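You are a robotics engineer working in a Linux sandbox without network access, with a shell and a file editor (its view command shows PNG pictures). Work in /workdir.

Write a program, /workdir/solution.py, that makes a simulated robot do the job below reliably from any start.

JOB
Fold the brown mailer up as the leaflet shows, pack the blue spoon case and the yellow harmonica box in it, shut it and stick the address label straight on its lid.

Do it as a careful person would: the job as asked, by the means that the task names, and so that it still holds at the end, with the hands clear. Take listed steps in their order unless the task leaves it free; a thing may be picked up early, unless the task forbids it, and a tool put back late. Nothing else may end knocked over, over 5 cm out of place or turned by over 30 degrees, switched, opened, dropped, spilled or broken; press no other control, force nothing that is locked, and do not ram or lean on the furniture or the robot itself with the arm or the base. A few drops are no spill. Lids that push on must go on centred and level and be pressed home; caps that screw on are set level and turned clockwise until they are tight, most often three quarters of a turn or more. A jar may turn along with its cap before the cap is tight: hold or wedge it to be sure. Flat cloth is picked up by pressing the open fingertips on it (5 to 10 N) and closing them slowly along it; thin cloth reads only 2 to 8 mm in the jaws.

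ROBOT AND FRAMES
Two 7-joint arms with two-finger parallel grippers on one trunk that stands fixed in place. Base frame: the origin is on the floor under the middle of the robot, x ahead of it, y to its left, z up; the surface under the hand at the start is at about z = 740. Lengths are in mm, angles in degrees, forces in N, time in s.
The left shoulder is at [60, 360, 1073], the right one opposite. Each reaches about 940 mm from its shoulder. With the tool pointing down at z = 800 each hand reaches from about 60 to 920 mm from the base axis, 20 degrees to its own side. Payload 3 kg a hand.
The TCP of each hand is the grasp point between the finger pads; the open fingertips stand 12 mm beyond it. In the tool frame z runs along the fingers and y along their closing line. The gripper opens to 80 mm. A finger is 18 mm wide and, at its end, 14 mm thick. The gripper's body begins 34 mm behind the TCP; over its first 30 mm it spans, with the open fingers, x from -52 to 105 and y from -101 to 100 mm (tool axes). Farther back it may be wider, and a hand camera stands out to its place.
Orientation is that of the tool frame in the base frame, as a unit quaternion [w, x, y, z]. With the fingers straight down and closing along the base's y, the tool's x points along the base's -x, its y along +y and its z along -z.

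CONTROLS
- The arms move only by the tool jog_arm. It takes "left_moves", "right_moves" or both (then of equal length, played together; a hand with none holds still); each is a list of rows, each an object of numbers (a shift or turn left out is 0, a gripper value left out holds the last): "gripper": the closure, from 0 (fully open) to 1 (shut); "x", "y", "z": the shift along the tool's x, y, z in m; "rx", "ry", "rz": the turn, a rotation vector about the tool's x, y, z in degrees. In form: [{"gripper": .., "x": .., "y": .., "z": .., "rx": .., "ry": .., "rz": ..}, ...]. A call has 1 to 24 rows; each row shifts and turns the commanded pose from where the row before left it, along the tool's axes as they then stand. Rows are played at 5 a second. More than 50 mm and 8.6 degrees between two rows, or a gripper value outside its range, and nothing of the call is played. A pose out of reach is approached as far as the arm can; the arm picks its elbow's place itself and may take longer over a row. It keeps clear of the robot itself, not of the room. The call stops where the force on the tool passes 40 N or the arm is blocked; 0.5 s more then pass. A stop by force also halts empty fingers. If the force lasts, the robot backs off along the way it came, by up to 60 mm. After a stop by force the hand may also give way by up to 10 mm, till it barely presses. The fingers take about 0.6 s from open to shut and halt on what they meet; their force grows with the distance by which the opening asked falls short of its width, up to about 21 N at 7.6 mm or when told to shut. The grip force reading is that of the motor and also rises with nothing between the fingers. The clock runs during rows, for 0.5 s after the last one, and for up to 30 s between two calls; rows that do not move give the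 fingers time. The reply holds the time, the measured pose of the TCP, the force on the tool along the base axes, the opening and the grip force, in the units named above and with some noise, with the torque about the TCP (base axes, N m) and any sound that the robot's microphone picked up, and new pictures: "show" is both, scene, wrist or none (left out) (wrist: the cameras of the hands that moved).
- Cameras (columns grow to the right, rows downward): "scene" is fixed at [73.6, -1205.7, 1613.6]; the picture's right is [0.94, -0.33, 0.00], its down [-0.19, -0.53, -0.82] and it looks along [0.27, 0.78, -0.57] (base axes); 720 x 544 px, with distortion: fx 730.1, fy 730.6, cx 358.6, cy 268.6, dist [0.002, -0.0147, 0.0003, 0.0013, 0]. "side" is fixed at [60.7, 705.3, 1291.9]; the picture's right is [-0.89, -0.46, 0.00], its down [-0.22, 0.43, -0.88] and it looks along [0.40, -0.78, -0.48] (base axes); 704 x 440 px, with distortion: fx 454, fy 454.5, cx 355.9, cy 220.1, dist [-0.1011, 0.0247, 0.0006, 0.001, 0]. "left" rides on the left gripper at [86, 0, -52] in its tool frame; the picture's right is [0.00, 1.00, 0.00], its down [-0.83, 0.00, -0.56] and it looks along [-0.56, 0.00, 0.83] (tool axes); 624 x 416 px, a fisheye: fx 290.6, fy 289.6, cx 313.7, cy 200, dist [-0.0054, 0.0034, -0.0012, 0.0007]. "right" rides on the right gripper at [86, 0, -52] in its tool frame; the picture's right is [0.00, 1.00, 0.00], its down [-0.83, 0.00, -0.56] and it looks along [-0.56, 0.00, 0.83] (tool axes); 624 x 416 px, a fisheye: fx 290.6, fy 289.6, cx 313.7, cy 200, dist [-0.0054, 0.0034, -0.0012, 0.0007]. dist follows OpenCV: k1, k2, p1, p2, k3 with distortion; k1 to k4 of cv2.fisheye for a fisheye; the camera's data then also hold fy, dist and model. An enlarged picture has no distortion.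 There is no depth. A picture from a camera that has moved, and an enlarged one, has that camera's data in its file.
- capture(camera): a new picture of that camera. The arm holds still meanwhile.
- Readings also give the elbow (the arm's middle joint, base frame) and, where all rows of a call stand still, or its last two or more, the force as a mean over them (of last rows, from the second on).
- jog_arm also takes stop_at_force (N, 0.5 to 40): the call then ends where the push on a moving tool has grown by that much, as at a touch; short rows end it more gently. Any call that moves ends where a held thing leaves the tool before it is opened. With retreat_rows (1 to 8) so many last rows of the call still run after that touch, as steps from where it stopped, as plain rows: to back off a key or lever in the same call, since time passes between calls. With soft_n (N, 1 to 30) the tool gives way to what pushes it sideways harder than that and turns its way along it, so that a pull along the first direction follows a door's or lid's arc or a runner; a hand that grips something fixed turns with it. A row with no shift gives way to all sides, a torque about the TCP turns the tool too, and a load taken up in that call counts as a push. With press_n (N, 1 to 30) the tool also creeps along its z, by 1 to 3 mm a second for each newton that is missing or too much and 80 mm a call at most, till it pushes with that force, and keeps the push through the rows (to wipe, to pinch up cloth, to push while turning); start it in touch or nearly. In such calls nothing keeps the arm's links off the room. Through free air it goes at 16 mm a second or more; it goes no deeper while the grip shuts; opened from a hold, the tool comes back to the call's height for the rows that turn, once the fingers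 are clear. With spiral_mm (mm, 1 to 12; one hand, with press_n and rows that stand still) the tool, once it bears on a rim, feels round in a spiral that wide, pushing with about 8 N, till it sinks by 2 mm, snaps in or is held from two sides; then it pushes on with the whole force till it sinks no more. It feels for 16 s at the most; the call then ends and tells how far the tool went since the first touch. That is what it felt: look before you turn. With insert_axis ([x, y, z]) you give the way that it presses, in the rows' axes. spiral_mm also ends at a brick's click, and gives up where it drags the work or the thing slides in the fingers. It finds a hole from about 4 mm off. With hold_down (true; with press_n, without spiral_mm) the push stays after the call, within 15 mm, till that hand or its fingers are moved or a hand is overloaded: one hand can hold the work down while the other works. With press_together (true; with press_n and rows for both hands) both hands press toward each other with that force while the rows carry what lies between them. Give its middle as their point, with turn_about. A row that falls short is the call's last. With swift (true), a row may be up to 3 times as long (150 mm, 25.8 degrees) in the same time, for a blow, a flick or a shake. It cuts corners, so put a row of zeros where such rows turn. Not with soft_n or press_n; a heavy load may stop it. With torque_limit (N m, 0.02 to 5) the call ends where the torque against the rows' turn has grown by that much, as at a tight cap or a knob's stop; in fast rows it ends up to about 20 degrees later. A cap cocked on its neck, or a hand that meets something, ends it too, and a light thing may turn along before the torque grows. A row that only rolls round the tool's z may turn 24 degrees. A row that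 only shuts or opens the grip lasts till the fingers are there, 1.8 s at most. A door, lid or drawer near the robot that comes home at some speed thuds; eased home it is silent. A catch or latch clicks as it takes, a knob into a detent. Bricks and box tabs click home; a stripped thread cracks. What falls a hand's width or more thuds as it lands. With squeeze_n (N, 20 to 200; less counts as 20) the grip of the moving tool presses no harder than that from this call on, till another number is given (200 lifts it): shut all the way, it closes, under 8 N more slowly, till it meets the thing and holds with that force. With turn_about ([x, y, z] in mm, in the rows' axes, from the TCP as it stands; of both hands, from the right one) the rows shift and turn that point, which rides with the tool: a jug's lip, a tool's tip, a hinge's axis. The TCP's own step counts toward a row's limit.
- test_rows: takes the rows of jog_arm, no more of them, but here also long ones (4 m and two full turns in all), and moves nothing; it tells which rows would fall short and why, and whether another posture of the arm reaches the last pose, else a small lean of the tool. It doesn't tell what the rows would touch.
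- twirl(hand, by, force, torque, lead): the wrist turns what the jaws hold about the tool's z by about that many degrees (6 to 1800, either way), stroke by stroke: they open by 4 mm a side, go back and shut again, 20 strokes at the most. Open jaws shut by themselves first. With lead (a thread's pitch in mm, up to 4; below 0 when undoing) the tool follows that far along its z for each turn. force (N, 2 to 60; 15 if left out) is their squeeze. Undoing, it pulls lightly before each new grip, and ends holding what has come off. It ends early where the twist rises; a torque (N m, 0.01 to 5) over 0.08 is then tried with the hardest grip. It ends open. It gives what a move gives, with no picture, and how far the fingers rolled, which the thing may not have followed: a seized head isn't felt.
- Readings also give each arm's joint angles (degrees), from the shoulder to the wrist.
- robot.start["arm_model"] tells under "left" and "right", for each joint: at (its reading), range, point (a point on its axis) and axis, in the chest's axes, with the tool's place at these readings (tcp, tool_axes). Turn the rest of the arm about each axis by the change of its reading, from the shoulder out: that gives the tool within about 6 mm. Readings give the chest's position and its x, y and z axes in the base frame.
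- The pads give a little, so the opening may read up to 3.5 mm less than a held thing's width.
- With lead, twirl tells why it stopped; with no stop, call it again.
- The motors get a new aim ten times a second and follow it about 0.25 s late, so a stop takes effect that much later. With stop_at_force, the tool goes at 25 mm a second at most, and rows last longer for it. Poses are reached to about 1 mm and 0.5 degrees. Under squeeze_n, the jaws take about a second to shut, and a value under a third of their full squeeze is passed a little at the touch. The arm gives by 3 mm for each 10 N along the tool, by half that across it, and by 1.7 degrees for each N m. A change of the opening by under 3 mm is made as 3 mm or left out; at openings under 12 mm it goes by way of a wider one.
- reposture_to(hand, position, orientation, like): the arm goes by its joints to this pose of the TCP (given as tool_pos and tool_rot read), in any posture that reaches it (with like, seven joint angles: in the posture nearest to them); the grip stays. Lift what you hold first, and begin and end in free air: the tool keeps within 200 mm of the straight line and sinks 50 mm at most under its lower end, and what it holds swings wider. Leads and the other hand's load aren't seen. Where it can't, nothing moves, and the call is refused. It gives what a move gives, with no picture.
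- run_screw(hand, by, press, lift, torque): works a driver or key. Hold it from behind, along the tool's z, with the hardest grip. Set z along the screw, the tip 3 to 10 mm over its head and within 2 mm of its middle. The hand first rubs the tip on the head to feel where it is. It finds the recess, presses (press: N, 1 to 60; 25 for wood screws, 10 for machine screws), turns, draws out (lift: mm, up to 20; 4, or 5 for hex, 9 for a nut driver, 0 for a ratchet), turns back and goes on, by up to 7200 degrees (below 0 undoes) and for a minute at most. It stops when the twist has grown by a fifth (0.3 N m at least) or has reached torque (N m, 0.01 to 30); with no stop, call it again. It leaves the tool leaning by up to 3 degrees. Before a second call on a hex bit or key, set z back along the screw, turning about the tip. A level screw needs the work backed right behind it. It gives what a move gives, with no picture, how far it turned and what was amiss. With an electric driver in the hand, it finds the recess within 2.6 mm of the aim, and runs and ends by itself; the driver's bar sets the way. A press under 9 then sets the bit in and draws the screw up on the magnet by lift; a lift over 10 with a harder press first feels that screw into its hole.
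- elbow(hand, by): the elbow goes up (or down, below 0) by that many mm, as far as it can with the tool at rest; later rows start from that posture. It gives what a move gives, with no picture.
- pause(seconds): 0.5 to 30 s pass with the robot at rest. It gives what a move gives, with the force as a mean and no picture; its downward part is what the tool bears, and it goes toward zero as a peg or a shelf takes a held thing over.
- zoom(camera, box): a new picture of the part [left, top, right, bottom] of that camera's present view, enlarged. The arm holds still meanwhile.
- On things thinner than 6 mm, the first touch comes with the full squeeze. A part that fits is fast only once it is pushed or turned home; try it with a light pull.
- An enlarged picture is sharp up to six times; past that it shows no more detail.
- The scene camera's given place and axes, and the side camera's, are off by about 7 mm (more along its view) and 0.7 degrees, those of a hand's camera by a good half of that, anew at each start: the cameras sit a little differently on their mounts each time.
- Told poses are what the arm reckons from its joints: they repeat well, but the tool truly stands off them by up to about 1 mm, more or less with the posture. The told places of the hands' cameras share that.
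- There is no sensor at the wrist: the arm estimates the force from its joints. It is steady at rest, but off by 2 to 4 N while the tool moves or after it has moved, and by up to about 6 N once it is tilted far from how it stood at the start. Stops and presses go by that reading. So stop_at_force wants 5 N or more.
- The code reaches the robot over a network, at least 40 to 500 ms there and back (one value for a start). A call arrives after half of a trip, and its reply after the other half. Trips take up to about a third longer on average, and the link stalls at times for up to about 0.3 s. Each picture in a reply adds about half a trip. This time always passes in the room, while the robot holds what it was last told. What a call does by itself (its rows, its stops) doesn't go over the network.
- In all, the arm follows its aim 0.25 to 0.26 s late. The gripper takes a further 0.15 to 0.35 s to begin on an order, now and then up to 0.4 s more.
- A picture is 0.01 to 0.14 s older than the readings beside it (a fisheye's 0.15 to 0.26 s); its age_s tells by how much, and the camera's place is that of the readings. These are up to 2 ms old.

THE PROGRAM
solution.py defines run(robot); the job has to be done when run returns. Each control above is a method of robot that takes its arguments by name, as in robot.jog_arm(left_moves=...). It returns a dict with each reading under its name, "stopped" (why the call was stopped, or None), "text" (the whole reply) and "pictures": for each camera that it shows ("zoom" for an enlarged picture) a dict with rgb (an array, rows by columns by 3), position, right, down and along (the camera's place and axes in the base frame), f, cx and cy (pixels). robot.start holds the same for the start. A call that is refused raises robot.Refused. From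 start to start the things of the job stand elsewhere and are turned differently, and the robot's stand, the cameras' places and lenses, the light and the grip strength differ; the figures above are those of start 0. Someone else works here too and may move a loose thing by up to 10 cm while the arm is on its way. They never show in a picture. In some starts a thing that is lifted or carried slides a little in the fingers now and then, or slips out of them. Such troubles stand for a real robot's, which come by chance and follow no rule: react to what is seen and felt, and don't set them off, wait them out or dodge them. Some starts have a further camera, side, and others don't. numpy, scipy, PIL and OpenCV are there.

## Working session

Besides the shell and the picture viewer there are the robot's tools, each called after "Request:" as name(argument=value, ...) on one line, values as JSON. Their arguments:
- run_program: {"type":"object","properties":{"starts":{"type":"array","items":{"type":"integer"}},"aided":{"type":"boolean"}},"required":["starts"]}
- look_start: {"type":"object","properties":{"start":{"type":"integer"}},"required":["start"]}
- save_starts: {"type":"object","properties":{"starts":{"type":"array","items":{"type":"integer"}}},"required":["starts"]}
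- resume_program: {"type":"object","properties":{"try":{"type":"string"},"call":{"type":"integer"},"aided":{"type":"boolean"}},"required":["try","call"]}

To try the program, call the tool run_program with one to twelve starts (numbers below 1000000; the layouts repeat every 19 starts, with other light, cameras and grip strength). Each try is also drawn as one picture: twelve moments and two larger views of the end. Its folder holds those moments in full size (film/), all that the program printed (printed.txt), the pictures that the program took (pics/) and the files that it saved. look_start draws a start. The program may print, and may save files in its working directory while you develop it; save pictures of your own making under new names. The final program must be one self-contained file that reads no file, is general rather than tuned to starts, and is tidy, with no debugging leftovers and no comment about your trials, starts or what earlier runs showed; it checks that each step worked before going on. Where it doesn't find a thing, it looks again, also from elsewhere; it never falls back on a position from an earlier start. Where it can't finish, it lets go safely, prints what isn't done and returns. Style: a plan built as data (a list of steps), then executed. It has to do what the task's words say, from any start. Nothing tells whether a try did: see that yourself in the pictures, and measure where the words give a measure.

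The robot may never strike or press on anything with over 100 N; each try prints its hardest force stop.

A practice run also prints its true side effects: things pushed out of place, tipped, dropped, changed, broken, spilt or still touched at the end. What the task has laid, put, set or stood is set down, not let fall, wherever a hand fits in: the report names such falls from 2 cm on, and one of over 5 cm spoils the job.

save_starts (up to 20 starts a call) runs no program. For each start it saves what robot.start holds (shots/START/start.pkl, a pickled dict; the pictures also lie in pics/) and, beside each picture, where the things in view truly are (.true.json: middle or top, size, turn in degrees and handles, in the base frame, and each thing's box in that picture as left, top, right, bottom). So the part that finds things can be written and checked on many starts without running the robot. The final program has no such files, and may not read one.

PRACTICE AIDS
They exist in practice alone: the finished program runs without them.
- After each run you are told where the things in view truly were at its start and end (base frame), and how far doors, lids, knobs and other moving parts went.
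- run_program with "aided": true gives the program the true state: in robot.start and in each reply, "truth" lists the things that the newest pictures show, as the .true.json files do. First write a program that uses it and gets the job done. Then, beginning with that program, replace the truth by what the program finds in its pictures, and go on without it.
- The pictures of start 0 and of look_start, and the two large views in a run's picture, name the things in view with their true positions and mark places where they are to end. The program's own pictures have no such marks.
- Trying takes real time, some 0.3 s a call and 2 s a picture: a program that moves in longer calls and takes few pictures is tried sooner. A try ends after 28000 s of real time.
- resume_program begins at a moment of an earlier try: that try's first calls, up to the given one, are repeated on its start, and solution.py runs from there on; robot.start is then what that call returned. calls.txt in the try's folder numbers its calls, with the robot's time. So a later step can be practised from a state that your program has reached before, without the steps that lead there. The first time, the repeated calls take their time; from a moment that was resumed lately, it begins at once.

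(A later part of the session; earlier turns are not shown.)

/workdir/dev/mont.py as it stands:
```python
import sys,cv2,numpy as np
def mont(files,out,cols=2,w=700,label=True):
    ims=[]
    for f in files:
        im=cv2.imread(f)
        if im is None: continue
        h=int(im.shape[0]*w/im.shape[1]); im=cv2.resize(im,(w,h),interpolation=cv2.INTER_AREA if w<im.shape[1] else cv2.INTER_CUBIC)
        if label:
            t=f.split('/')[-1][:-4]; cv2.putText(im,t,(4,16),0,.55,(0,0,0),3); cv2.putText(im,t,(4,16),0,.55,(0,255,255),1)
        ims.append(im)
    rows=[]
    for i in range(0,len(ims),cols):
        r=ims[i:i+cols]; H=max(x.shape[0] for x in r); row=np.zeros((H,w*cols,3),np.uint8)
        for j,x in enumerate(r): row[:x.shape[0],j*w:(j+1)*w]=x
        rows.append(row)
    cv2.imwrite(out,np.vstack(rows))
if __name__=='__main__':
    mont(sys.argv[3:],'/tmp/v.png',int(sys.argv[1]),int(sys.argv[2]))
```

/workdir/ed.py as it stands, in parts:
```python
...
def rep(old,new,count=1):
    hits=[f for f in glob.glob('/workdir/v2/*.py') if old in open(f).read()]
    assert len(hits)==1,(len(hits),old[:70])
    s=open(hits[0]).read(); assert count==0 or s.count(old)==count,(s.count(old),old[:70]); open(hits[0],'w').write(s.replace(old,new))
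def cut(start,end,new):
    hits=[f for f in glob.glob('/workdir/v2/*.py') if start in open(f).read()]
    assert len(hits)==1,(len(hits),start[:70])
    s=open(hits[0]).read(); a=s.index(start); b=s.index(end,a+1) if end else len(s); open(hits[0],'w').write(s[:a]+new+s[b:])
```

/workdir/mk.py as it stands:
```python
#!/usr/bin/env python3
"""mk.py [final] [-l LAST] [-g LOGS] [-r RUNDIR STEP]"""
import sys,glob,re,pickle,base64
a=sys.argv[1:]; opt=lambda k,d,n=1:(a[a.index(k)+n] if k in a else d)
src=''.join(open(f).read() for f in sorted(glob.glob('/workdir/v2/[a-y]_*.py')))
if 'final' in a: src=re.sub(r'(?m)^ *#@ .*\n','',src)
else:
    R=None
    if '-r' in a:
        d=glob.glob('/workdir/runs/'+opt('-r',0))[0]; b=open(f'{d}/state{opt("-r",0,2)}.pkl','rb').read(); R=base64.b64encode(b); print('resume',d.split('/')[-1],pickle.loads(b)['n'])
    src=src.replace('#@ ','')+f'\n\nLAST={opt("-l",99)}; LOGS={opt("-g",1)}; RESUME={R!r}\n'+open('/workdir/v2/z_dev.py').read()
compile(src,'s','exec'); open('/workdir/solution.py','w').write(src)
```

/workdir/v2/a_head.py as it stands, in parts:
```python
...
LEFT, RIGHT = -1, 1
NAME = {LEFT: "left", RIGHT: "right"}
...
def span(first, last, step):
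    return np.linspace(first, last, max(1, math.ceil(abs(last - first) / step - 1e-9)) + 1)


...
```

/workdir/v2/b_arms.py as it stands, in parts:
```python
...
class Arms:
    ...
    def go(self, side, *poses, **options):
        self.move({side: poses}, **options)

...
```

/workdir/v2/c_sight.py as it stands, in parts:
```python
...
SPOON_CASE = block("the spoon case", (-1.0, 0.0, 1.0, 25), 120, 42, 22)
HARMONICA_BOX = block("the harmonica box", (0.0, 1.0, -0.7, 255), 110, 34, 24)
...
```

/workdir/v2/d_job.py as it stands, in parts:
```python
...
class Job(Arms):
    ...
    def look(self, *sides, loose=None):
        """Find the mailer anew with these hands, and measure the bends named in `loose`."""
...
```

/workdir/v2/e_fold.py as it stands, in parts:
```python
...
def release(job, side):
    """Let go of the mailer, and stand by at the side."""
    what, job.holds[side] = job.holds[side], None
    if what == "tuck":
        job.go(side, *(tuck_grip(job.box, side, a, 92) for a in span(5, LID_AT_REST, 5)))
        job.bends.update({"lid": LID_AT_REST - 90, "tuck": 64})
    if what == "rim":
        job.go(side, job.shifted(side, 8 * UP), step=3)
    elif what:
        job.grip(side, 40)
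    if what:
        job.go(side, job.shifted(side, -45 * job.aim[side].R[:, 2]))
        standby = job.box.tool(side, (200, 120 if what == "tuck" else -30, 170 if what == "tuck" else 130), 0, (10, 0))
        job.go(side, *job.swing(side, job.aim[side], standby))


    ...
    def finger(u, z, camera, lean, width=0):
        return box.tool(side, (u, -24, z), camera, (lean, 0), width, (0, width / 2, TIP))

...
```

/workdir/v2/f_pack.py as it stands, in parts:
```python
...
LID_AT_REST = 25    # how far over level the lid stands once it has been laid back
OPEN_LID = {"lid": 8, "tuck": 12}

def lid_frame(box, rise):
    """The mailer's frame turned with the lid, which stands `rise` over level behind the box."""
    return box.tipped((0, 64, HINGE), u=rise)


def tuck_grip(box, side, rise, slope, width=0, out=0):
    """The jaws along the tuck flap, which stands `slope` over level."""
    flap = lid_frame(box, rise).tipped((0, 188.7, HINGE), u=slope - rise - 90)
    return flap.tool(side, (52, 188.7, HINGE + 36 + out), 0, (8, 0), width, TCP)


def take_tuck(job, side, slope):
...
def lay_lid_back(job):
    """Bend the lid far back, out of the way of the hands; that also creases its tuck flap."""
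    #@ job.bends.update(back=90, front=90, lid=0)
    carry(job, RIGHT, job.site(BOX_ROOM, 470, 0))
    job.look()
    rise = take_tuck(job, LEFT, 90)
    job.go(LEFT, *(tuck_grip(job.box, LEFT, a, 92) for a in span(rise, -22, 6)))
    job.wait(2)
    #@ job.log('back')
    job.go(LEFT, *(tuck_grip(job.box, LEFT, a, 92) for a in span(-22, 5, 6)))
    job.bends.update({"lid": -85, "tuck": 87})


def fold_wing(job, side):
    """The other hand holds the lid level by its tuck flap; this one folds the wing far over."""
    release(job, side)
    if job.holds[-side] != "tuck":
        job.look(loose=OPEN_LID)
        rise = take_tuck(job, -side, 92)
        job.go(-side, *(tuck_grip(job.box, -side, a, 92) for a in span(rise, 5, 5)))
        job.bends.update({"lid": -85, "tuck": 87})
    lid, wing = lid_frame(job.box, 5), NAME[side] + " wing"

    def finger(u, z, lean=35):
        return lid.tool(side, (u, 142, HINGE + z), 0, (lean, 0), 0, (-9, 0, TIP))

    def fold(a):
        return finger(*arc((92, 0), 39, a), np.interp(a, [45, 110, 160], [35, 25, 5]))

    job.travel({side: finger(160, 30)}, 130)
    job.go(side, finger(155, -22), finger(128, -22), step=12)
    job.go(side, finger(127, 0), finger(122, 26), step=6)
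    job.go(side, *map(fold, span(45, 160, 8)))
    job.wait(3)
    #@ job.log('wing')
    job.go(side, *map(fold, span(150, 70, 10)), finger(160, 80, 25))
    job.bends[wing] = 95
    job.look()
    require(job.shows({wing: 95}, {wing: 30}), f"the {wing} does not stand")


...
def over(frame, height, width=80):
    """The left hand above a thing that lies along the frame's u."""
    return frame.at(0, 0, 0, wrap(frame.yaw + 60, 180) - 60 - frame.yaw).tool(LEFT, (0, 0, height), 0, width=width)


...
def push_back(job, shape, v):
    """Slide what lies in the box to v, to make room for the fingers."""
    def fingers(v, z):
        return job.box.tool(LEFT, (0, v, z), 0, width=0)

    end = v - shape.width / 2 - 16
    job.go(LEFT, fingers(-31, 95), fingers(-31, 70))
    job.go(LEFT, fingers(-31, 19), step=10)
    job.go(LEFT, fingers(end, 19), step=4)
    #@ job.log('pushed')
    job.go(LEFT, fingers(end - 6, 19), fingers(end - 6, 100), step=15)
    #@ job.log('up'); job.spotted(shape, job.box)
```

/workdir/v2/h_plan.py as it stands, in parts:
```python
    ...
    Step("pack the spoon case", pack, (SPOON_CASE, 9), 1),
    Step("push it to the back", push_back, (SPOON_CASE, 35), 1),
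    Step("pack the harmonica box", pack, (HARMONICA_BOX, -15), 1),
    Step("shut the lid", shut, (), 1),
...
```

Request:
resume_program(try="078_start29", call=259, aided=true)

```text
start 29: the program ran to its end; ended at 622 s after 126 calls; force stops 0; side effects: sold box right roll is still touched; picture: runs/079_start29/film.png
truly, at the start (base frame, mm): brown mailer middle [423.0, 21.0, 741.0], turned -108.0 degrees; blue spoon case middle [384.0, 392.0, 756.0], turned -146.0 degrees; brown mailer inside top [426.0, 20.0, 743.0], turned -108.0 degrees; yellow harmonica box middle [429.0, 317.0, 757.0], turned -153.0 degrees; address label middle [398.0, -409.0, 815.0], turned -118.0 degrees; brown mailer right lid wing middle [566.0, -145.0, 741.0], turned to 0.0 degrees (shut 90.0, open 0.0); brown mailer tuck flap middle [683.0, -63.0, 741.0], turned to -0.0 degrees (shut 90.0, open 0.0); brown mailer lid middle [599.0, -36.0, 741.0], turned to 0.0 degrees (shut 90.0, open 0.0); brown mailer left inner wall middle [484.0, 210.0, 741.0], turned to 0.0 degrees (shut 90.0, open 0.0); sold tray middle [407.0, 354.0, 745.0], turned -149.0 degrees; brown mailer right back ear middle [471.0, -129.0, 741.0], turned to 0.0 degrees (shut 90.0, open 0.0); mailer leaflet middle [856.0, -1.0, 873.0], turned -94.0 degrees; brown mailer left wall top middle [474.0, 179.0, 741.0], turned to 0.0 degrees (shut 90.0, open 0.0); brown mailer back wall middle [512.0, -7.0, 741.0], turned to -0.0 degrees (shut 90.0, open 0.0); brown mailer left back ear middle [550.0, 115.0, 741.0], turned to 0.0 degrees (shut 90.0, open 0.0); brown mailer left outer wall middle [464.0, 148.0, 741.0], turned to 0.0 degrees (shut 90.0, open 0.0)
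truly, at the end (base frame, mm): brown mailer middle [468.0, -4.0, 741.0], turned -88.0 degrees; blue spoon case middle [501.0, -6.0, 754.0], turned -88.0 degrees; brown mailer inside top [472.0, -4.0, 743.0], turned -88.0 degrees; yellow harmonica box middle [454.0, -3.0, 755.0], turned 93.0 degrees; address label middle [398.0, -409.0, 815.0], turned -118.0 degrees; brown mailer right front ear middle [437.0, -105.0, 770.0], turned to 89.6 degrees (shut 90.0, open 0.0); brown mailer right wall top middle [472.0, -104.0, 801.0], turned to 87.8 degrees (shut 90.0, open 0.0); brown mailer right inner wall middle [472.0, -100.0, 772.0], turned to 91.5 degrees (shut 90.0, open 0.0); brown mailer right outer wall middle [473.0, -107.0, 771.0], turned to 89.5 degrees (shut 90.0, open 0.0); brown mailer front wall middle [404.0, -7.0, 771.0], turned to 89.9 degrees (shut 90.0, open 0.0); brown mailer right back ear middle [508.0, -102.0, 770.0], turned to 89.6 degrees (shut 90.0, open 0.0); brown mailer back wall middle [532.0, -1.0, 771.0], turned to 89.2 degrees (shut 90.0, open 0.0); brown mailer left wall top middle [464.0, 96.0, 801.0], turned to 88.5 degrees (shut 90.0, open 0.0); brown mailer left inner wall middle [464.0, 93.0, 772.0], turned to 90.8 degrees (shut 90.0, open 0.0); brown mailer left front ear middle [428.0, 95.0, 770.0], turned to 89.6 degrees (shut 90.0, open 0.0); brown mailer left outer wall middle [464.0, 100.0, 771.0], turned to 89.5 degrees (shut 90.0, open 0.0)
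truly, parts that move: brown mailer right lid wing turns from 90 (shut) to 0 (open) degrees: 0 at the start, -0.2 to 162.6 on the way, 92.9 at the end; brown mailer tuck flap turns from 90 (shut) to 0 (open) degrees: -0 at the start, -0.3 to 112.8 on the way, 63.1 at the end; brown mailer lid turns from 90 (shut) to 0 (open) degrees: 0 at the start, -109.8 to 0.2 on the way, -66.5 at the end; brown mailer left inner wall turns from 90 (shut) to 0 (open) degrees: 0 at the start, 0 to 109.2 on the way, 90.8 at the end; brown mailer right back ear turns from 90 (shut) to 0 (open) degrees: 0 at the start, 0 to 93.7 on the way, 89.6 at the end; brown mailer left wall top turns from 90 (shut) to 0 (open) degrees: 0 at the start, -0.3 to 99.3 on the way, 88.5 at the end; brown mailer back wall turns from 90 (shut) to 0 (open) degrees: -0 at the start, -0 to 89.5 on the way, 89.2 at the end; brown mailer left back ear turns from 90 (shut) to 0 (open) degrees: 0 at the start, 0 to 94.7 on the way, 89.6 at the end
wing (call 275, 448 s)
[284] wing    L(-53 188 106)F(1 0 3)w3 q-11,21,38 R(65 140 93)F(2 -1 0)w0 q11,-7,27 box(-0 -13 21|0|16) rwing=162 tuck=86 lid=-67
[289] look    sup 0.28 moved(-6 4|-2.2) | box(7 -18 23|3|18) rwing=93
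[293] look    sup 0.35 moved(-3 6|-1.3) | box(4 -20 23|2|18) 
      shows right wing 0.93 of 1734
== 11 fold the left wing (call 293, 481 s)
[303] look    sup 0.57 moved(2 -6|0.2) lid~-60 tuck~57 | box(-0 2 1|1|0) tuck=63 lid=-60
[309] tuck    L(-143 28 241)F(2 1 1)w80 q-12,-1,46 R(52 171 158)F(1 0 1)w3 q28,-12,40 box(-1 -0 1|-0|0) 
[316] wing    L(-66 141 91)F(1 -0 4)w0 q-8,13,27 R(52 187 108)F(1 -1 1)w3 q24,-15,38 box(-1 -13 19|-0|16) tuck=86 lid=-68 lwing=162
[321] look    sup 0.25 moved(7 -8|5.0) | box(-9 -5 20|-6|17) lwing=93
[325] look    sup 0.34 moved(5 -5|2.6) | box(-7 -9 20|-3|17) 
      shows left wing 0.82 of 1811
== 12 pack the spoon case (call 325, 534 s)
[335] look    sup 0.62 moved(-2 -5|-0.6) lid~-62 tuck~57 | box(-0 2 1|0|0) tuck=63 lid=-61
[345] the spoon case off (-4.1 0.2 11.0|0.4) tilt 0
[349] got     L(-401 -58 25)F(0 -1 1)w42 q-1,22,0 R(102 -44 78)F(0 -2 11)w0 q35,84,24 box(-0 2 1|0|0) 
[351] over    L(-0 10 98)F(-0 -0 1)w42 q-7,6,30 R(102 -44 77)F(1 -3 12)w0 q35,84,24 box(-0 2 1|0|0) 
[354] down    L(-1 11 28)F(1 1 5)w42 q-7,9,22 R(102 -44 78)F(1 -2 10)w0 q35,84,24 box(-0 2 1|0|0) 
[358] put     L(-2 10 108)F(-1 -1 0)w47 q-8,6,32 R(102 -43 77)F(1 -3 12)w0 q35,84,24 box(-0 2 1|0|0) lid=-67
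[358] the spoon case off (4.2 12.2 14.0|0.5) tilt 0
== 13 push it to the back (call 358, 580 s)
[362] pushed  L(-0 -1 30)F(0 -3 6)w0 q-6,8,22 R(102 -43 78)F(0 -0 10)w0 q35,84,24 box(-0 3 1|0|0) 
[364] up      L(-1 -7 111)F(-0 2 0)w0 q-7,5,31 R(102 -43 78)F(0 -1 10)w0 q35,84,24 box(-0 3 1|0|0) 
[364] the spoon case off (4.1 33.2 14.0|-0.5) tilt 0
== 14 pack the harmonica box (call 364, 588 s)
[368] look    sup 0.65 moved(2 2|-0.1) lid~-68 tuck~71 | box(-2 1 1|1|0) 
[372] the harmonica box off (-0.4 -0.9 12.0|0.4) tilt 0
[376] got     L(-326 -24 28)F(-1 0 3)w34 q-6,18,5 R(99 -44 78)F(1 -1 10)w0 q35,84,24 box(-2 1 1|1|0) 
[378] over    L(-1 -14 101)F(-0 -2 0)w34 q8,-5,30 R(100 -45 78)F(1 -2 11)w0 q35,84,24 box(-2 1 1|-0|0) 
[381] down    L(-1 -13 37)F(-7 -7 19)w34 q5,-8,22 R(100 -45 78)F(1 -0 10)w0 q35,84,24 box(-2 1 1|-0|0) 
[385] put     L(-1 -14 111)F(1 -0 0)w39 q9,-6,31 R(100 -45 78)F(1 -1 10)w0 q35,84,24 box(-2 1 1|-0|0) 
[385] the harmonica box off (-3.2 -12.5 15.0|0.6) tilt 0
The mailer is folded, packed, shut and labelled.
```

View /workdir/runs/079_start29/film.png

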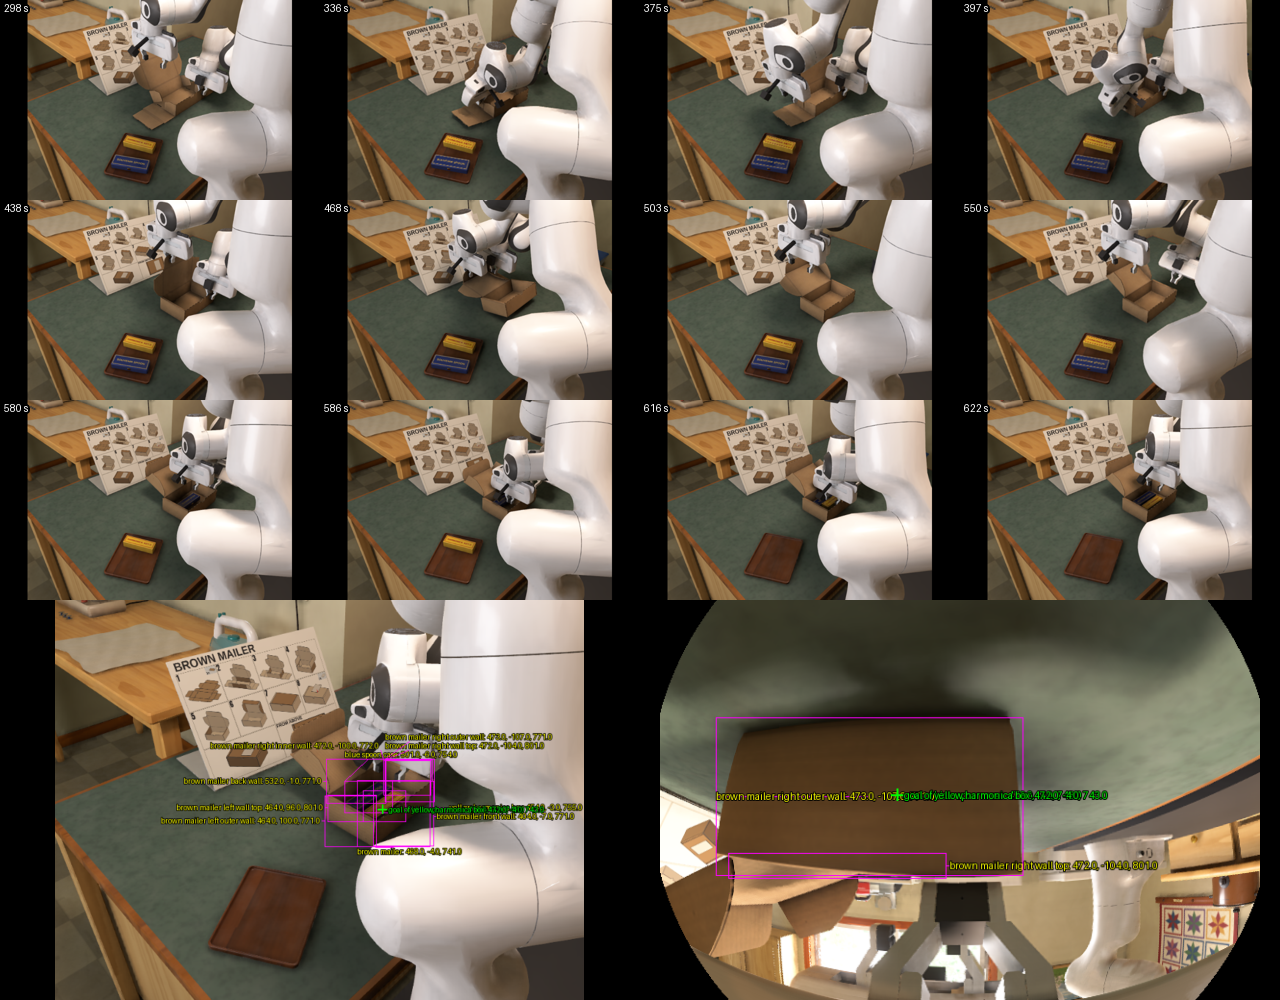

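```bash
cd /workdir; cat runs/079_start29/printed.txt | head -30; ls runs/079_start29 runs/079_start29/pics
```

```text
== 9 lay the lid back (call 259, 421 s)
      site [472.   0.] blocked 0
[265] look    sup 0.39 moved(1 2|1.6) | box(-3 0 2|-1|0) 
[271] tuck    L(-53 66 220)F(-1 1 2)w3 q-11,13,42 R(68 -66 48)F(2 -2 2)w3 q14,24,7 box(-3 0 2|-1|0) 
[274] back    L(-53 180 49)F(-1 0 5)w3 q-10,24,32 R(68 -66 48)F(2 -2 0)w3 q14,24,7 box(-3 -1 2|-1|0) tuck=113 lid=-110
== 10 fold the right wing (call 275, 448 s)
[284] wing    L(-53 188 106)F(1 0 3)w3 q-11,21,38 R(65 140 93)F(2 -1 0)w0 q11,-7,27 box(-0 -13 21|0|16) rwing=162 tuck=86 lid=-67
[289] look    sup 0.28 moved(-6 4|-2.2) | box(7 -18 23|3|18) rwing=93
[293] look    sup 0.35 moved(-3 6|-1.3) | box(4 -20 23|2|18) 
      shows right wing 0.93 of 1734
== 11 fold the left wing (call 293, 481 s)
[303] look    sup 0.57 moved(2 -6|0.2) lid~-60 tuck~57 | box(-0 2 1|1|0) tuck=63 lid=-60
[309] tuck    L(-143 28 241)F(2 1 1)w80 q-12,-1,46 R(52 171 158)F(1 0 1)w3 q28,-12,40 box(-1 -0 1|-0|0) 
[316] wing    L(-66 141 91)F(1 -0 4)w0 q-8,13,27 R(52 187 108)F(1 -1 1)w3 q24,-15,38 box(-1 -13 19|-0|16) tuck=86 lid=-68 lwing=162
[321] look    sup 0.25 moved(7 -8|5.0) | box(-9 -5 20|-6|17) lwing=93
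[325] look    sup 0.34 moved(5 -5|2.6) | box(-7 -9 20|-3|17) 
      shows left wing 0.82 of 1811
== 12 pack the spoon case (call 325, 534 s)
[335] look    sup 0.62 moved(-2 -5|-0.6) lid~-62 tuck~57 | box(-0 2 1|0|0) tuck=63 lid=-61
[345] the spoon case off (-4.1 0.2 11.0|0.4) tilt 0
[349] got     L(-401 -58 25)F(0 -1 1)w42 q-1,22,0 R(102 -44 78)F(0 -2 11)w0 q35,84,24 box(-0 2 1|0|0) 
[351] over    L(-0 10 98)F(-0 -0 1)w42 q-7,6,30 R(102 -44 77)F(1 -3 12)w0 q35,84,24 box(-0 2 1|0|0) 
[354] down    L(-1 11 28)F(1 1 5)w42 q-7,9,22 R(102 -44 78)F(1 -2 10)w0 q35,84,24 box(-0 2 1|0|0) 
[358] put     L(-2 10 108)F(-1 -1 0)w47 q-8,6,32 R(102 -43 77)F(1 -3 12)w0 q35,84,24 box(-0 2 1|0|0) lid=-67
[358] the spoon case off (4.2 12.2 14.0|0.5) tilt 0
== 13 push it to the back (call 358, 580 s)
[362] pushed  L(-0 -1 30)F(0 -3 6)w0 q-6,8,22 R(102 -43 78)F(0 -0 10)w0 q35,84,24 box(-0 3 1|0|0) 
[364] up      L(-1 -7 111)F(-0 2 0)w0 q-7,5,31 R(102 -43 78)F(0 -1 10)w0 q35,84,24 box(-0 3 1|0|0) 
[364] the spoon case off (4.1 33.2 14.0|-0.5) tilt 0
== 14 pack the harmonica box (call 364, 588 s)
runs/079_start29:
calls.txt
film
film.png
fit265.pkl
fit265l.jpg
fit289.pkl
fit289r.jpg
fit293.pkl
fit293r.jpg
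fit303.pkl
fit303l.jpg
fit303r.jpg
fit321.pkl
fit321l.jpg
fit325.pkl
fit325l.jpg
fit335.pkl
fit335l.jpg
fit335r.jpg
fit345.pkl
fit345l.jpg
fit358.pkl
fit358l.jpg
fit364.pkl
fit364l.jpg
fit368.pkl
fit368l.jpg
fit372.pkl
fit372l.jpg
fit385.pkl
fit385l.jpg
pics
printed.txt
solution.py
state10.pkl
state11.pkl
state12.pkl
state13.pkl
state14.pkl
state15.pkl
state9.pkl
trace.jsonl

runs/079_start29/pics:
305_left.json
305_left.png
311_left.json
311_left.png
317_scene.json
317_scene.png
320_scene.json
320_scene.png
330_scene.json
330_scene.png
335_right.json
335_right.png
339_right.json
339_right.png
349_left.json
349_left.png
350_right.json
350_right.png
356_scene.json
356_scene.png
363_scene.json
363_scene.png
368_left.json
368_left.png
372_left.json
372_left.png
381_left.json
381_left.png
382_right.json
382_right.png
393_left.json
393_left.png
402_scene.json
402_scene.png
406_scene.json
406_scene.png
410_scene.json
410_scene.png
412_scene.json
412_scene.png
416_left.json
416_left.png
420_left.json
420_left.png
429_scene.json
429_scene.png
433_scene.json
433_scene.png
```

```bash
cd /workdir; python3 dev/mont.py 2 1248 runs/079_start29/fit335l.jpg runs/079_start29/fit335r.jpg runs/079_start29/fit368l.jpg runs/079_start29/fit265l.jpg runs/079_start29/fit385l.jpg runs/079_start29/fit345l.jpg; cat dev/lib.py
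```

```text
import glob,pickle,sys
exec(''.join(open(f).read() for f in sorted(glob.glob('/workdir/v2/[a-y]_*.py'))))
np.set_printoptions(precision=2, suppress=True, linewidth=170)
def load(f):
    d=pickle.load(open(f,'rb')); F=Frame(0,0,0); F.origin,F.R=d['frame']
    return [View(l,s,d['trims']) for l,s in d['views']],F,d['bends'],d
```

View /tmp/v.png

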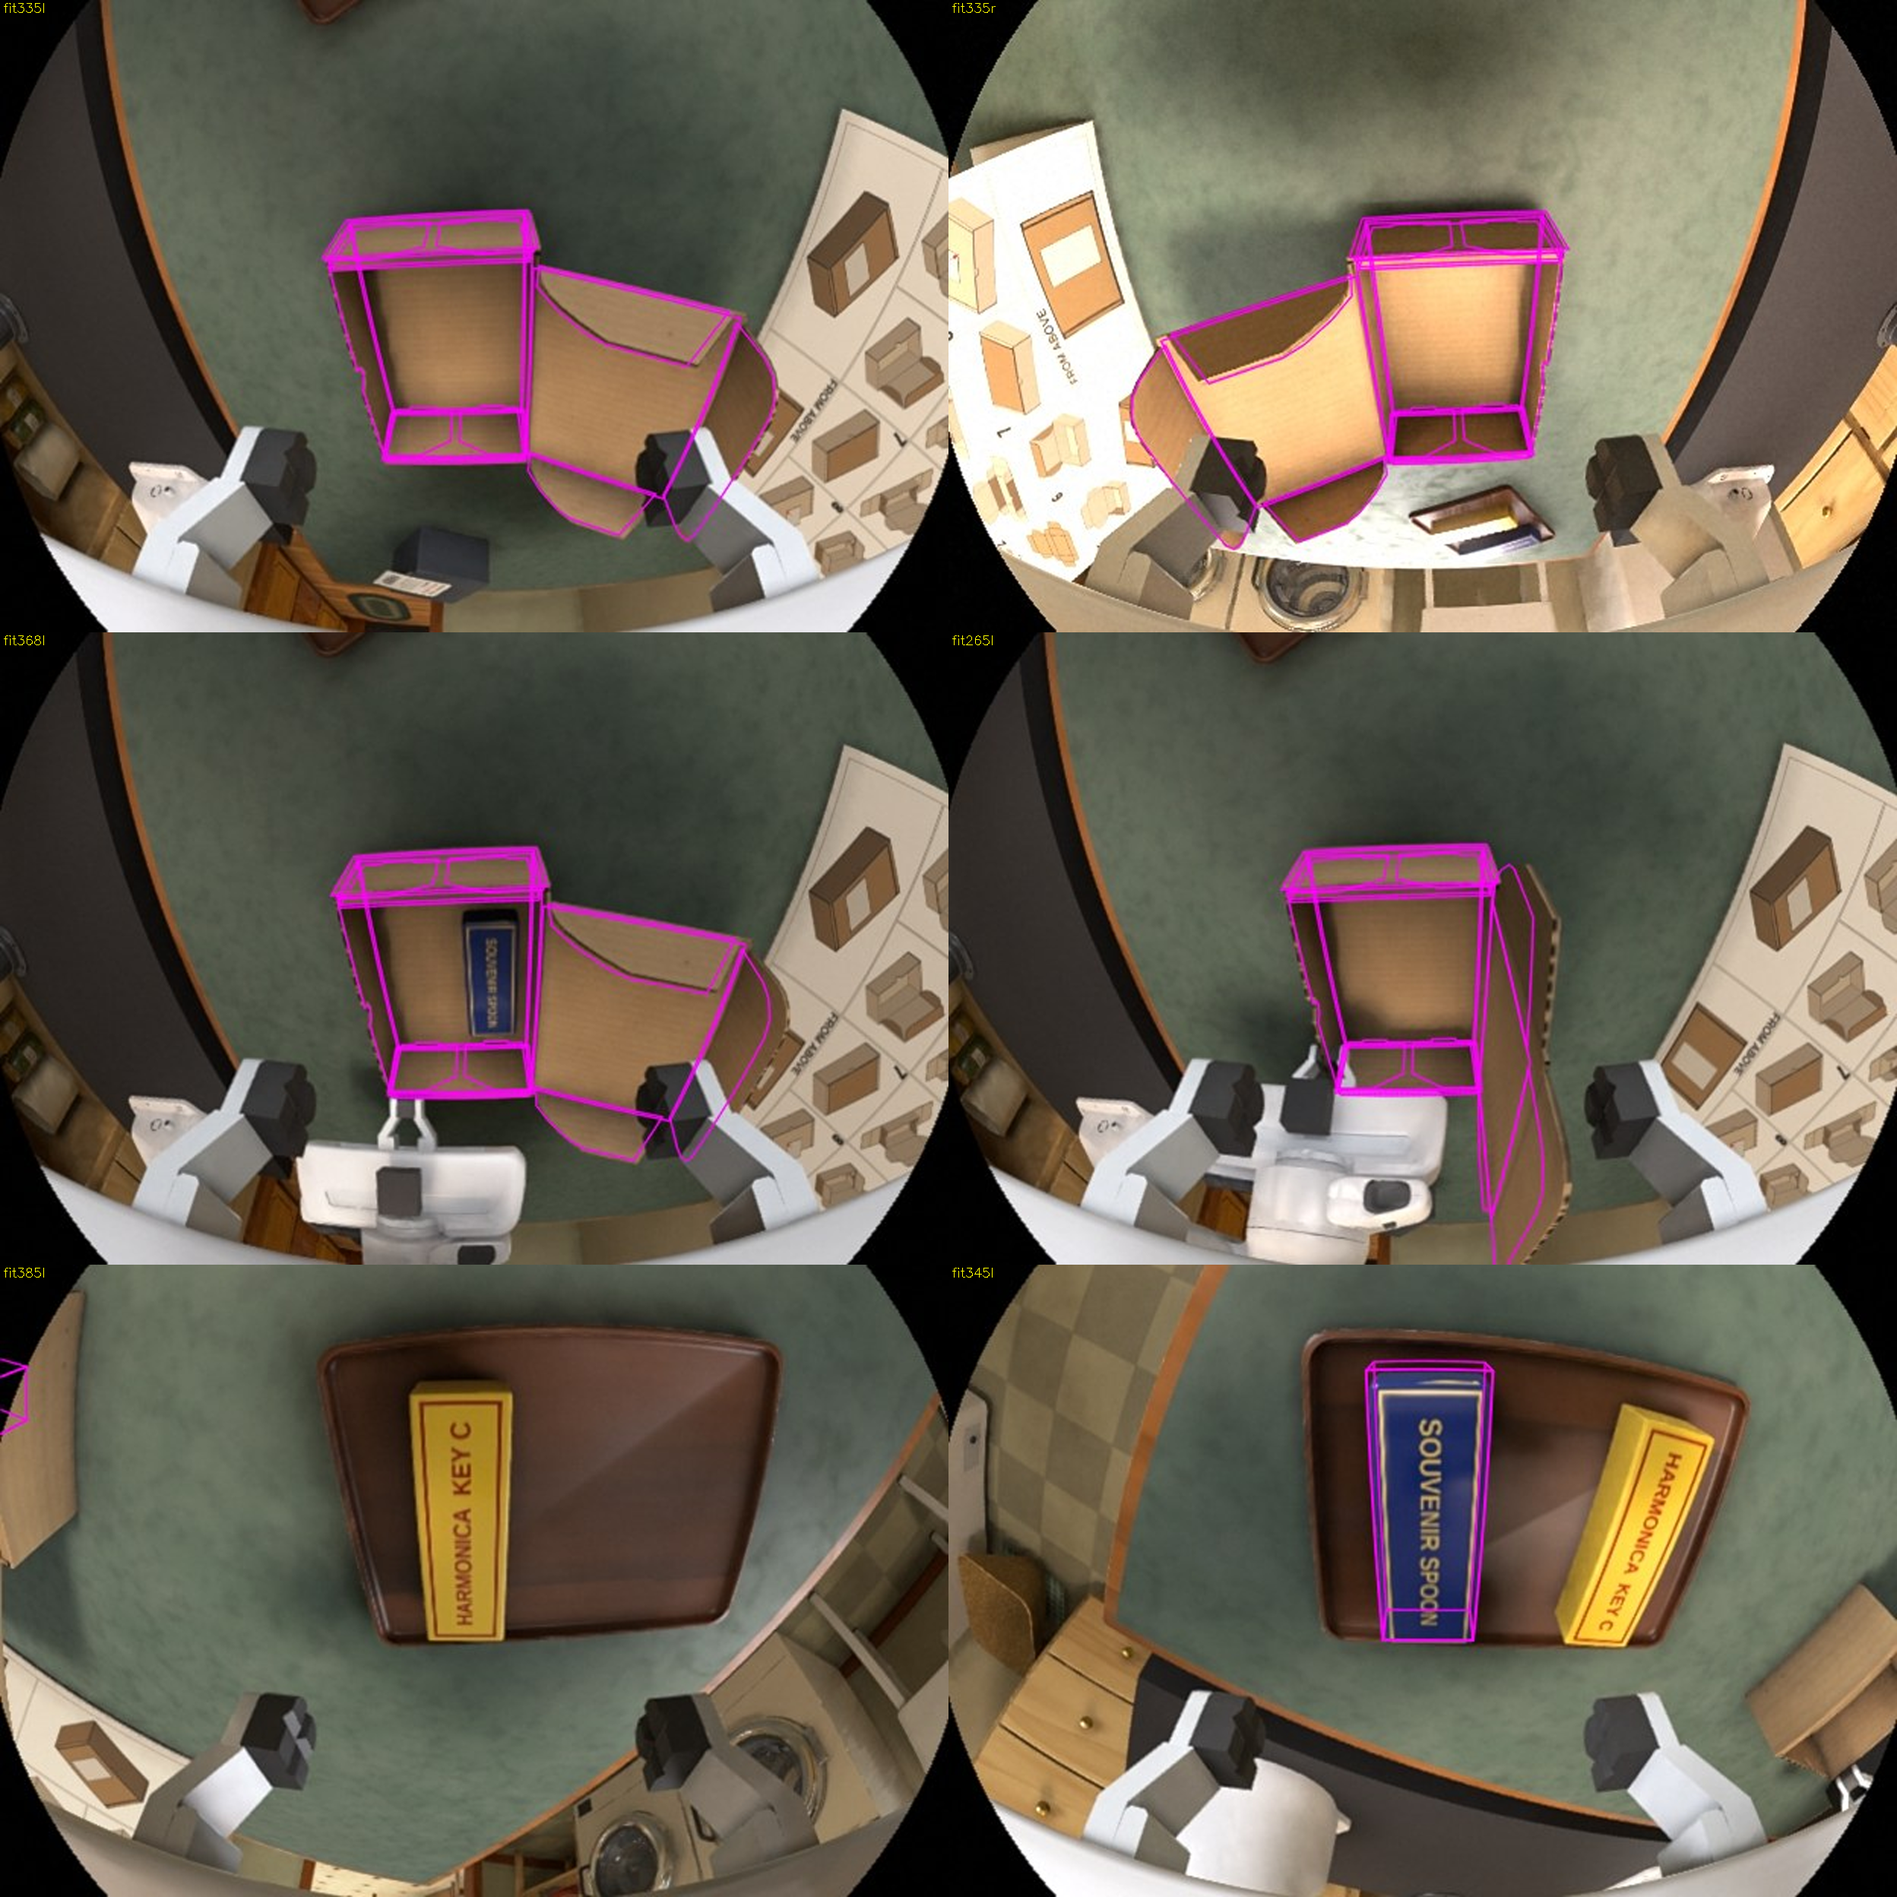

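```bash
cd /workdir; cat > /tmp/e.py <<'EOF'
exec(open('/workdir/ed.py').read())
rep('''        job.go(side, *(tuck_grip(job.box, side, a, 92) for a in span(5, LID_AT_REST, 5)))
        job.bends.update({"lid": LID_AT_REST - 90, "tuck": 64})
''','''        job.bends.update({"lid": LID_AT_REST - 90, "tuck": 64})
''')
rep('''    job.go(LEFT, *(tuck_grip(job.box, LEFT, a, 92) for a in span(-22, 5, 6)))
    job.bends.update({"lid": -85, "tuck": 87})
''','''    job.go(LEFT, *(tuck_grip(job.box, LEFT, a, 92) for a in span(-22, LID_AT_REST, 6)))
''')
cut('def fold_wing','    def finger(u, z, lean=35)','''def fold_wing(job, side):
    """The other hand steadies the lid by its tuck flap; this one folds the wing far over."""
    release(job, side)
    if job.holds[-side] != "tuck":
        job.look(loose=OPEN_LID)
        take_tuck(job, -side, 92)
        job.go(-side, tuck_grip(job.box, -side, LID_AT_REST, 92), step=5)
    lid, wing = lid_frame(job.box, LID_AT_REST), NAME[side] + " wing"

''')
rep('''    job.bends[wing] = 95
    job.look()
''','''    job.bends[wing] = 95
    release(job, -side)
    job.look(loose=OPEN_LID)
''')
rep('(SPOON_CASE, 35)','(SPOON_CASE, 41)')
rep('(HARMONICA_BOX, -15)','(HARMONICA_BOX, -17)')
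rep('end = v - shape.width / 2 - 16','end = v - shape.width / 2 - 14')
EOF
python3 /tmp/e.py; cat ed.py; ./mk.py -g 1 -r 078_start29 9
```

```text
import glob
def rep(old,new,count=1):
    hits=[f for f in glob.glob('/workdir/v2/*.py') if old in open(f).read()]
    assert len(hits)==1,(len(hits),old[:70])
    s=open(hits[0]).read(); assert count==0 or s.count(old)==count,(s.count(old),old[:70]); open(hits[0],'w').write(s.replace(old,new))
def cut(start,end,new):
    hits=[f for f in glob.glob('/workdir/v2/*.py') if start in open(f).read()]
    assert len(hits)==1,(len(hits),start[:70])
    s=open(hits[0]).read(); a=s.index(start); b=s.index(end,a+1) if end else len(s); open(hits[0],'w').write(s[:a]+new+s[b:])
resume 078_start29 259
```

Request:
resume_program(try="078_start29", call=259, aided=true)

```text
start 29: the program ran to its end; ended at 509 s after 54 calls; force stops 0; side effects: sold box flap is still touched; sold box left dust is still touched; picture: runs/080_start29/film.png
truly, at the start (base frame, mm): brown mailer middle [423.0, 21.0, 741.0], turned -108.0 degrees; blue spoon case middle [384.0, 392.0, 756.0], turned -146.0 degrees; brown mailer inside top [426.0, 20.0, 743.0], turned -108.0 degrees; yellow harmonica box middle [429.0, 317.0, 757.0], turned -153.0 degrees; address label middle [398.0, -409.0, 815.0], turned -118.0 degrees; brown mailer right lid wing middle [566.0, -145.0, 741.0], turned to 0.0 degrees (shut 90.0, open 0.0); brown mailer tuck flap middle [683.0, -63.0, 741.0], turned to -0.0 degrees (shut 90.0, open 0.0); brown mailer lid middle [599.0, -36.0, 741.0], turned to 0.0 degrees (shut 90.0, open 0.0); brown mailer left inner wall middle [484.0, 210.0, 741.0], turned to 0.0 degrees (shut 90.0, open 0.0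); sold tray middle [407.0, 354.0, 745.0], turned -149.0 degrees; brown mailer right back ear middle [471.0, -129.0, 741.0], turned to 0.0 degrees (shut 90.0, open 0.0); mailer leaflet middle [856.0, -1.0, 873.0], turned -94.0 degrees; brown mailer left wall top middle [474.0, 179.0, 741.0], turned to 0.0 degrees (shut 90.0, open 0.0); brown mailer back wall middle [512.0, -7.0, 741.0], turned to -0.0 degrees (shut 90.0, open 0.0); brown mailer left back ear middle [550.0, 115.0, 741.0], turned to 0.0 degrees (shut 90.0, open 0.0); brown mailer left outer wall middle [464.0, 148.0, 741.0], turned to 0.0 degrees (shut 90.0, open 0.0)
truly, at the end (base frame, mm): brown mailer middle [473.0, 0.0, 742.0], turned -89.0 degrees; blue spoon case middle [384.0, 392.0, 756.0], turned -146.0 degrees; brown mailer inside top [477.0, 0.0, 743.0], turned -89.0 degrees; yellow harmonica box middle [429.0, 317.0, 757.0], turned -153.0 degrees; address label middle [398.0, -409.0, 815.0], turned -118.0 degrees; brown mailer left lid wing middle [586.0, 84.0, 845.0], turned to 119.2 degrees (shut 90.0, open 0.0); brown mailer tuck flap middle [650.0, 4.0, 879.0], turned to 66.9 degrees (shut 90.0, open 0.0); brown mailer right lid wing middle [588.0, -89.0, 847.0], turned to 91.7 degrees (shut 90.0, open 0.0); brown mailer lid middle [594.0, 2.0, 827.0], turned to -64.5 degrees (shut 90.0, open 0.0); brown mailer left wall top middle [471.0, 100.0, 801.0], turned to 88.5 degrees (shut 90.0, open 0.0); brown mailer back wall middle [537.0, 1.0, 771.0], turned to 89.4 degrees (shut 90.0, open 0.0); brown mailer left inner wall middle [471.0, 96.0, 772.0], turned to 90.8 degrees (shut 90.0, open 0.0); brown mailer left outer wall middle [471.0, 103.0, 771.0], turned to 89.5 degrees (shut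 90.0, open 0.0); brown mailer right back ear middle [511.0, -100.0, 770.0], turned to 89.6 degrees (shut 90.0, open 0.0); brown mailer right wall top middle [475.0, -100.0, 801.0], turned to 87.6 degrees (shut 90.0, open 0.0); mailer leaflet middle [856.0, -1.0, 873.0], turned -94.0 degrees
truly, parts that move: brown mailer right lid wing turns from 90 (shut) to 0 (open) degrees: 0 at the start, -0.2 to 159.5 on the way, 91.7 at the end; brown mailer tuck flap turns from 90 (shut) to 0 (open) degrees: -0 at the start, -0.3 to 113 on the way, 66.9 at the end; brown mailer lid turns from 90 (shut) to 0 (open) degrees: 0 at the start, -109.9 to 0.3 on the way, -64.5 at the end; brown mailer left inner wall turns from 90 (shut) to 0 (open) degrees: 0 at the start, 0 to 90.8 on the way, 90.8 at the end; brown mailer right back ear turns from 90 (shut) to 0 (open) degrees: 0 at the start, 0 to 89.6 on the way, 89.6 at the end; brown mailer left wall top turns from 90 (shut) to 0 (open) degrees: 0 at the start, 0 to 88.6 on the way, 88.5 at the end; brown mailer back wall turns from 90 (shut) to 0 (open) degrees: -0 at the start, -0 to 89.4 on the way, 89.4 at the end; brown mailer left back ear turns from 90 (shut) to 0 (open) degrees: 0 at the start, 0 to 89.6 on the way, 89.6 at the end
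== 9 lay the lid back (call 259, 421 s)
      site [472.   0.] blocked 0
[265] look    sup 0.40 moved(0 2|1.4) | box(-1 -0 2|-0|0) 
[271] tuck    L(-53 66 221)F(-1 -0 3)w3 q-11,13,42 R(69 -66 48)F(3 -1 -1)w3 q14,24,7 box(-2 -0 2|-0|0) 
[274] back    L(-53 180 49)F(-0 1 4)w3 q-9,23,32 R(69 -66 48)F(1 -2 1)w3 q15,24,7 box(-2 -1 2|-0|0) tuck=113 lid=-110
== 10 fold the right wing (call 275, 448 s)
[285] wing    L(-52 178 148)F(2 0 2)w3 q-11,19,40 R(65 124 117)F(1 -2 2)w0 q-28,38,4 box(-0 1 2|1|0) rwing=159 tuck=67 lid=-64
[295] look    sup 0.55 moved(-0 -1|-0.2) lid~-64 tuck~56 | box(-0 2 1|1|0) rwing=92 tuck=63
      shows right wing 0.84 of 3183
== 11 fold the left wing (call 295, 482 s)
[301] look    sup 0.56 moved(0 -0|-0.1) | box(-0 2 1|1|0) 
[307] tuck    L(-141 24 241)F(0 -0 2)w80 q-12,-1,46 R(51 175 152)F(1 0 1)w3 q24,-9,40 box(-1 -0 2|-0|0) tuck=66
  TEXT[312] stopped in row 12 (left hand): the arm was blocked (arm near the other arm); the commanded pose is now the measured one
fold the left wing: stopped in row 12 (left hand): the arm was blocked (arm near the other arm); the commanded pose is now the measured one
   at ['fold_wing:970', 'go:179', 'move:204']
[313] FAILED  L(-87 119 132)F(0 -2 4)w0 q18,81,-2 R(53 176 150)F(3 1 1)w3 q24,-10,40 box(-0 -0 2|-0|0) lwing=119
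Not done: fold the left wing; pack the spoon case; push it to the back; pack the harmonica box; shut the lid; stick the label on
```

```bash
cd /workdir; cat > /tmp/e.py <<'EOF'
exec(open('/workdir/ed.py').read())
rep('''        job.bends.update({"lid": LID_AT_REST - 90, "tuck": 64})
''','''        job.go(side, *(tuck_grip(job.box, side, a, 92) for a in span(LID_HELD, LID_AT_REST, 4)))
        job.bends.update({"lid": LID_AT_REST - 90, "tuck": 64})
''')
rep('span(-22, LID_AT_REST, 6)','span(-22, LID_HELD, 6)')
rep('''        take_tuck(job, -side, 92)
        job.go(-side, tuck_grip(job.box, -side, LID_AT_REST, 92), step=5)
    lid, wing = lid_frame(job.box, LID_AT_REST)''','''        rise = take_tuck(job, -side, 92)
        job.go(-side, *(tuck_grip(job.box, -side, a, 92) for a in span(rise, LID_HELD, 5)))
    lid, wing = lid_frame(job.box, LID_HELD)''')
rep('''OPEN_LID = {''','''LID_HELD = 5        # and how far while its wings are folded
OPEN_LID = {''')
rep('''    if job.holds[-side] != "tuck":
        job.look(loose=OPEN_LID)
''','''    if job.holds[-side] != "tuck":
''')
rep("The other hand steadies the lid by","The other hand holds the lid level by")
EOF
python3 /tmp/e.py; ./mk.py -g 1 -r 080_start29 9
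```

```text
resume 080_start29 259
```

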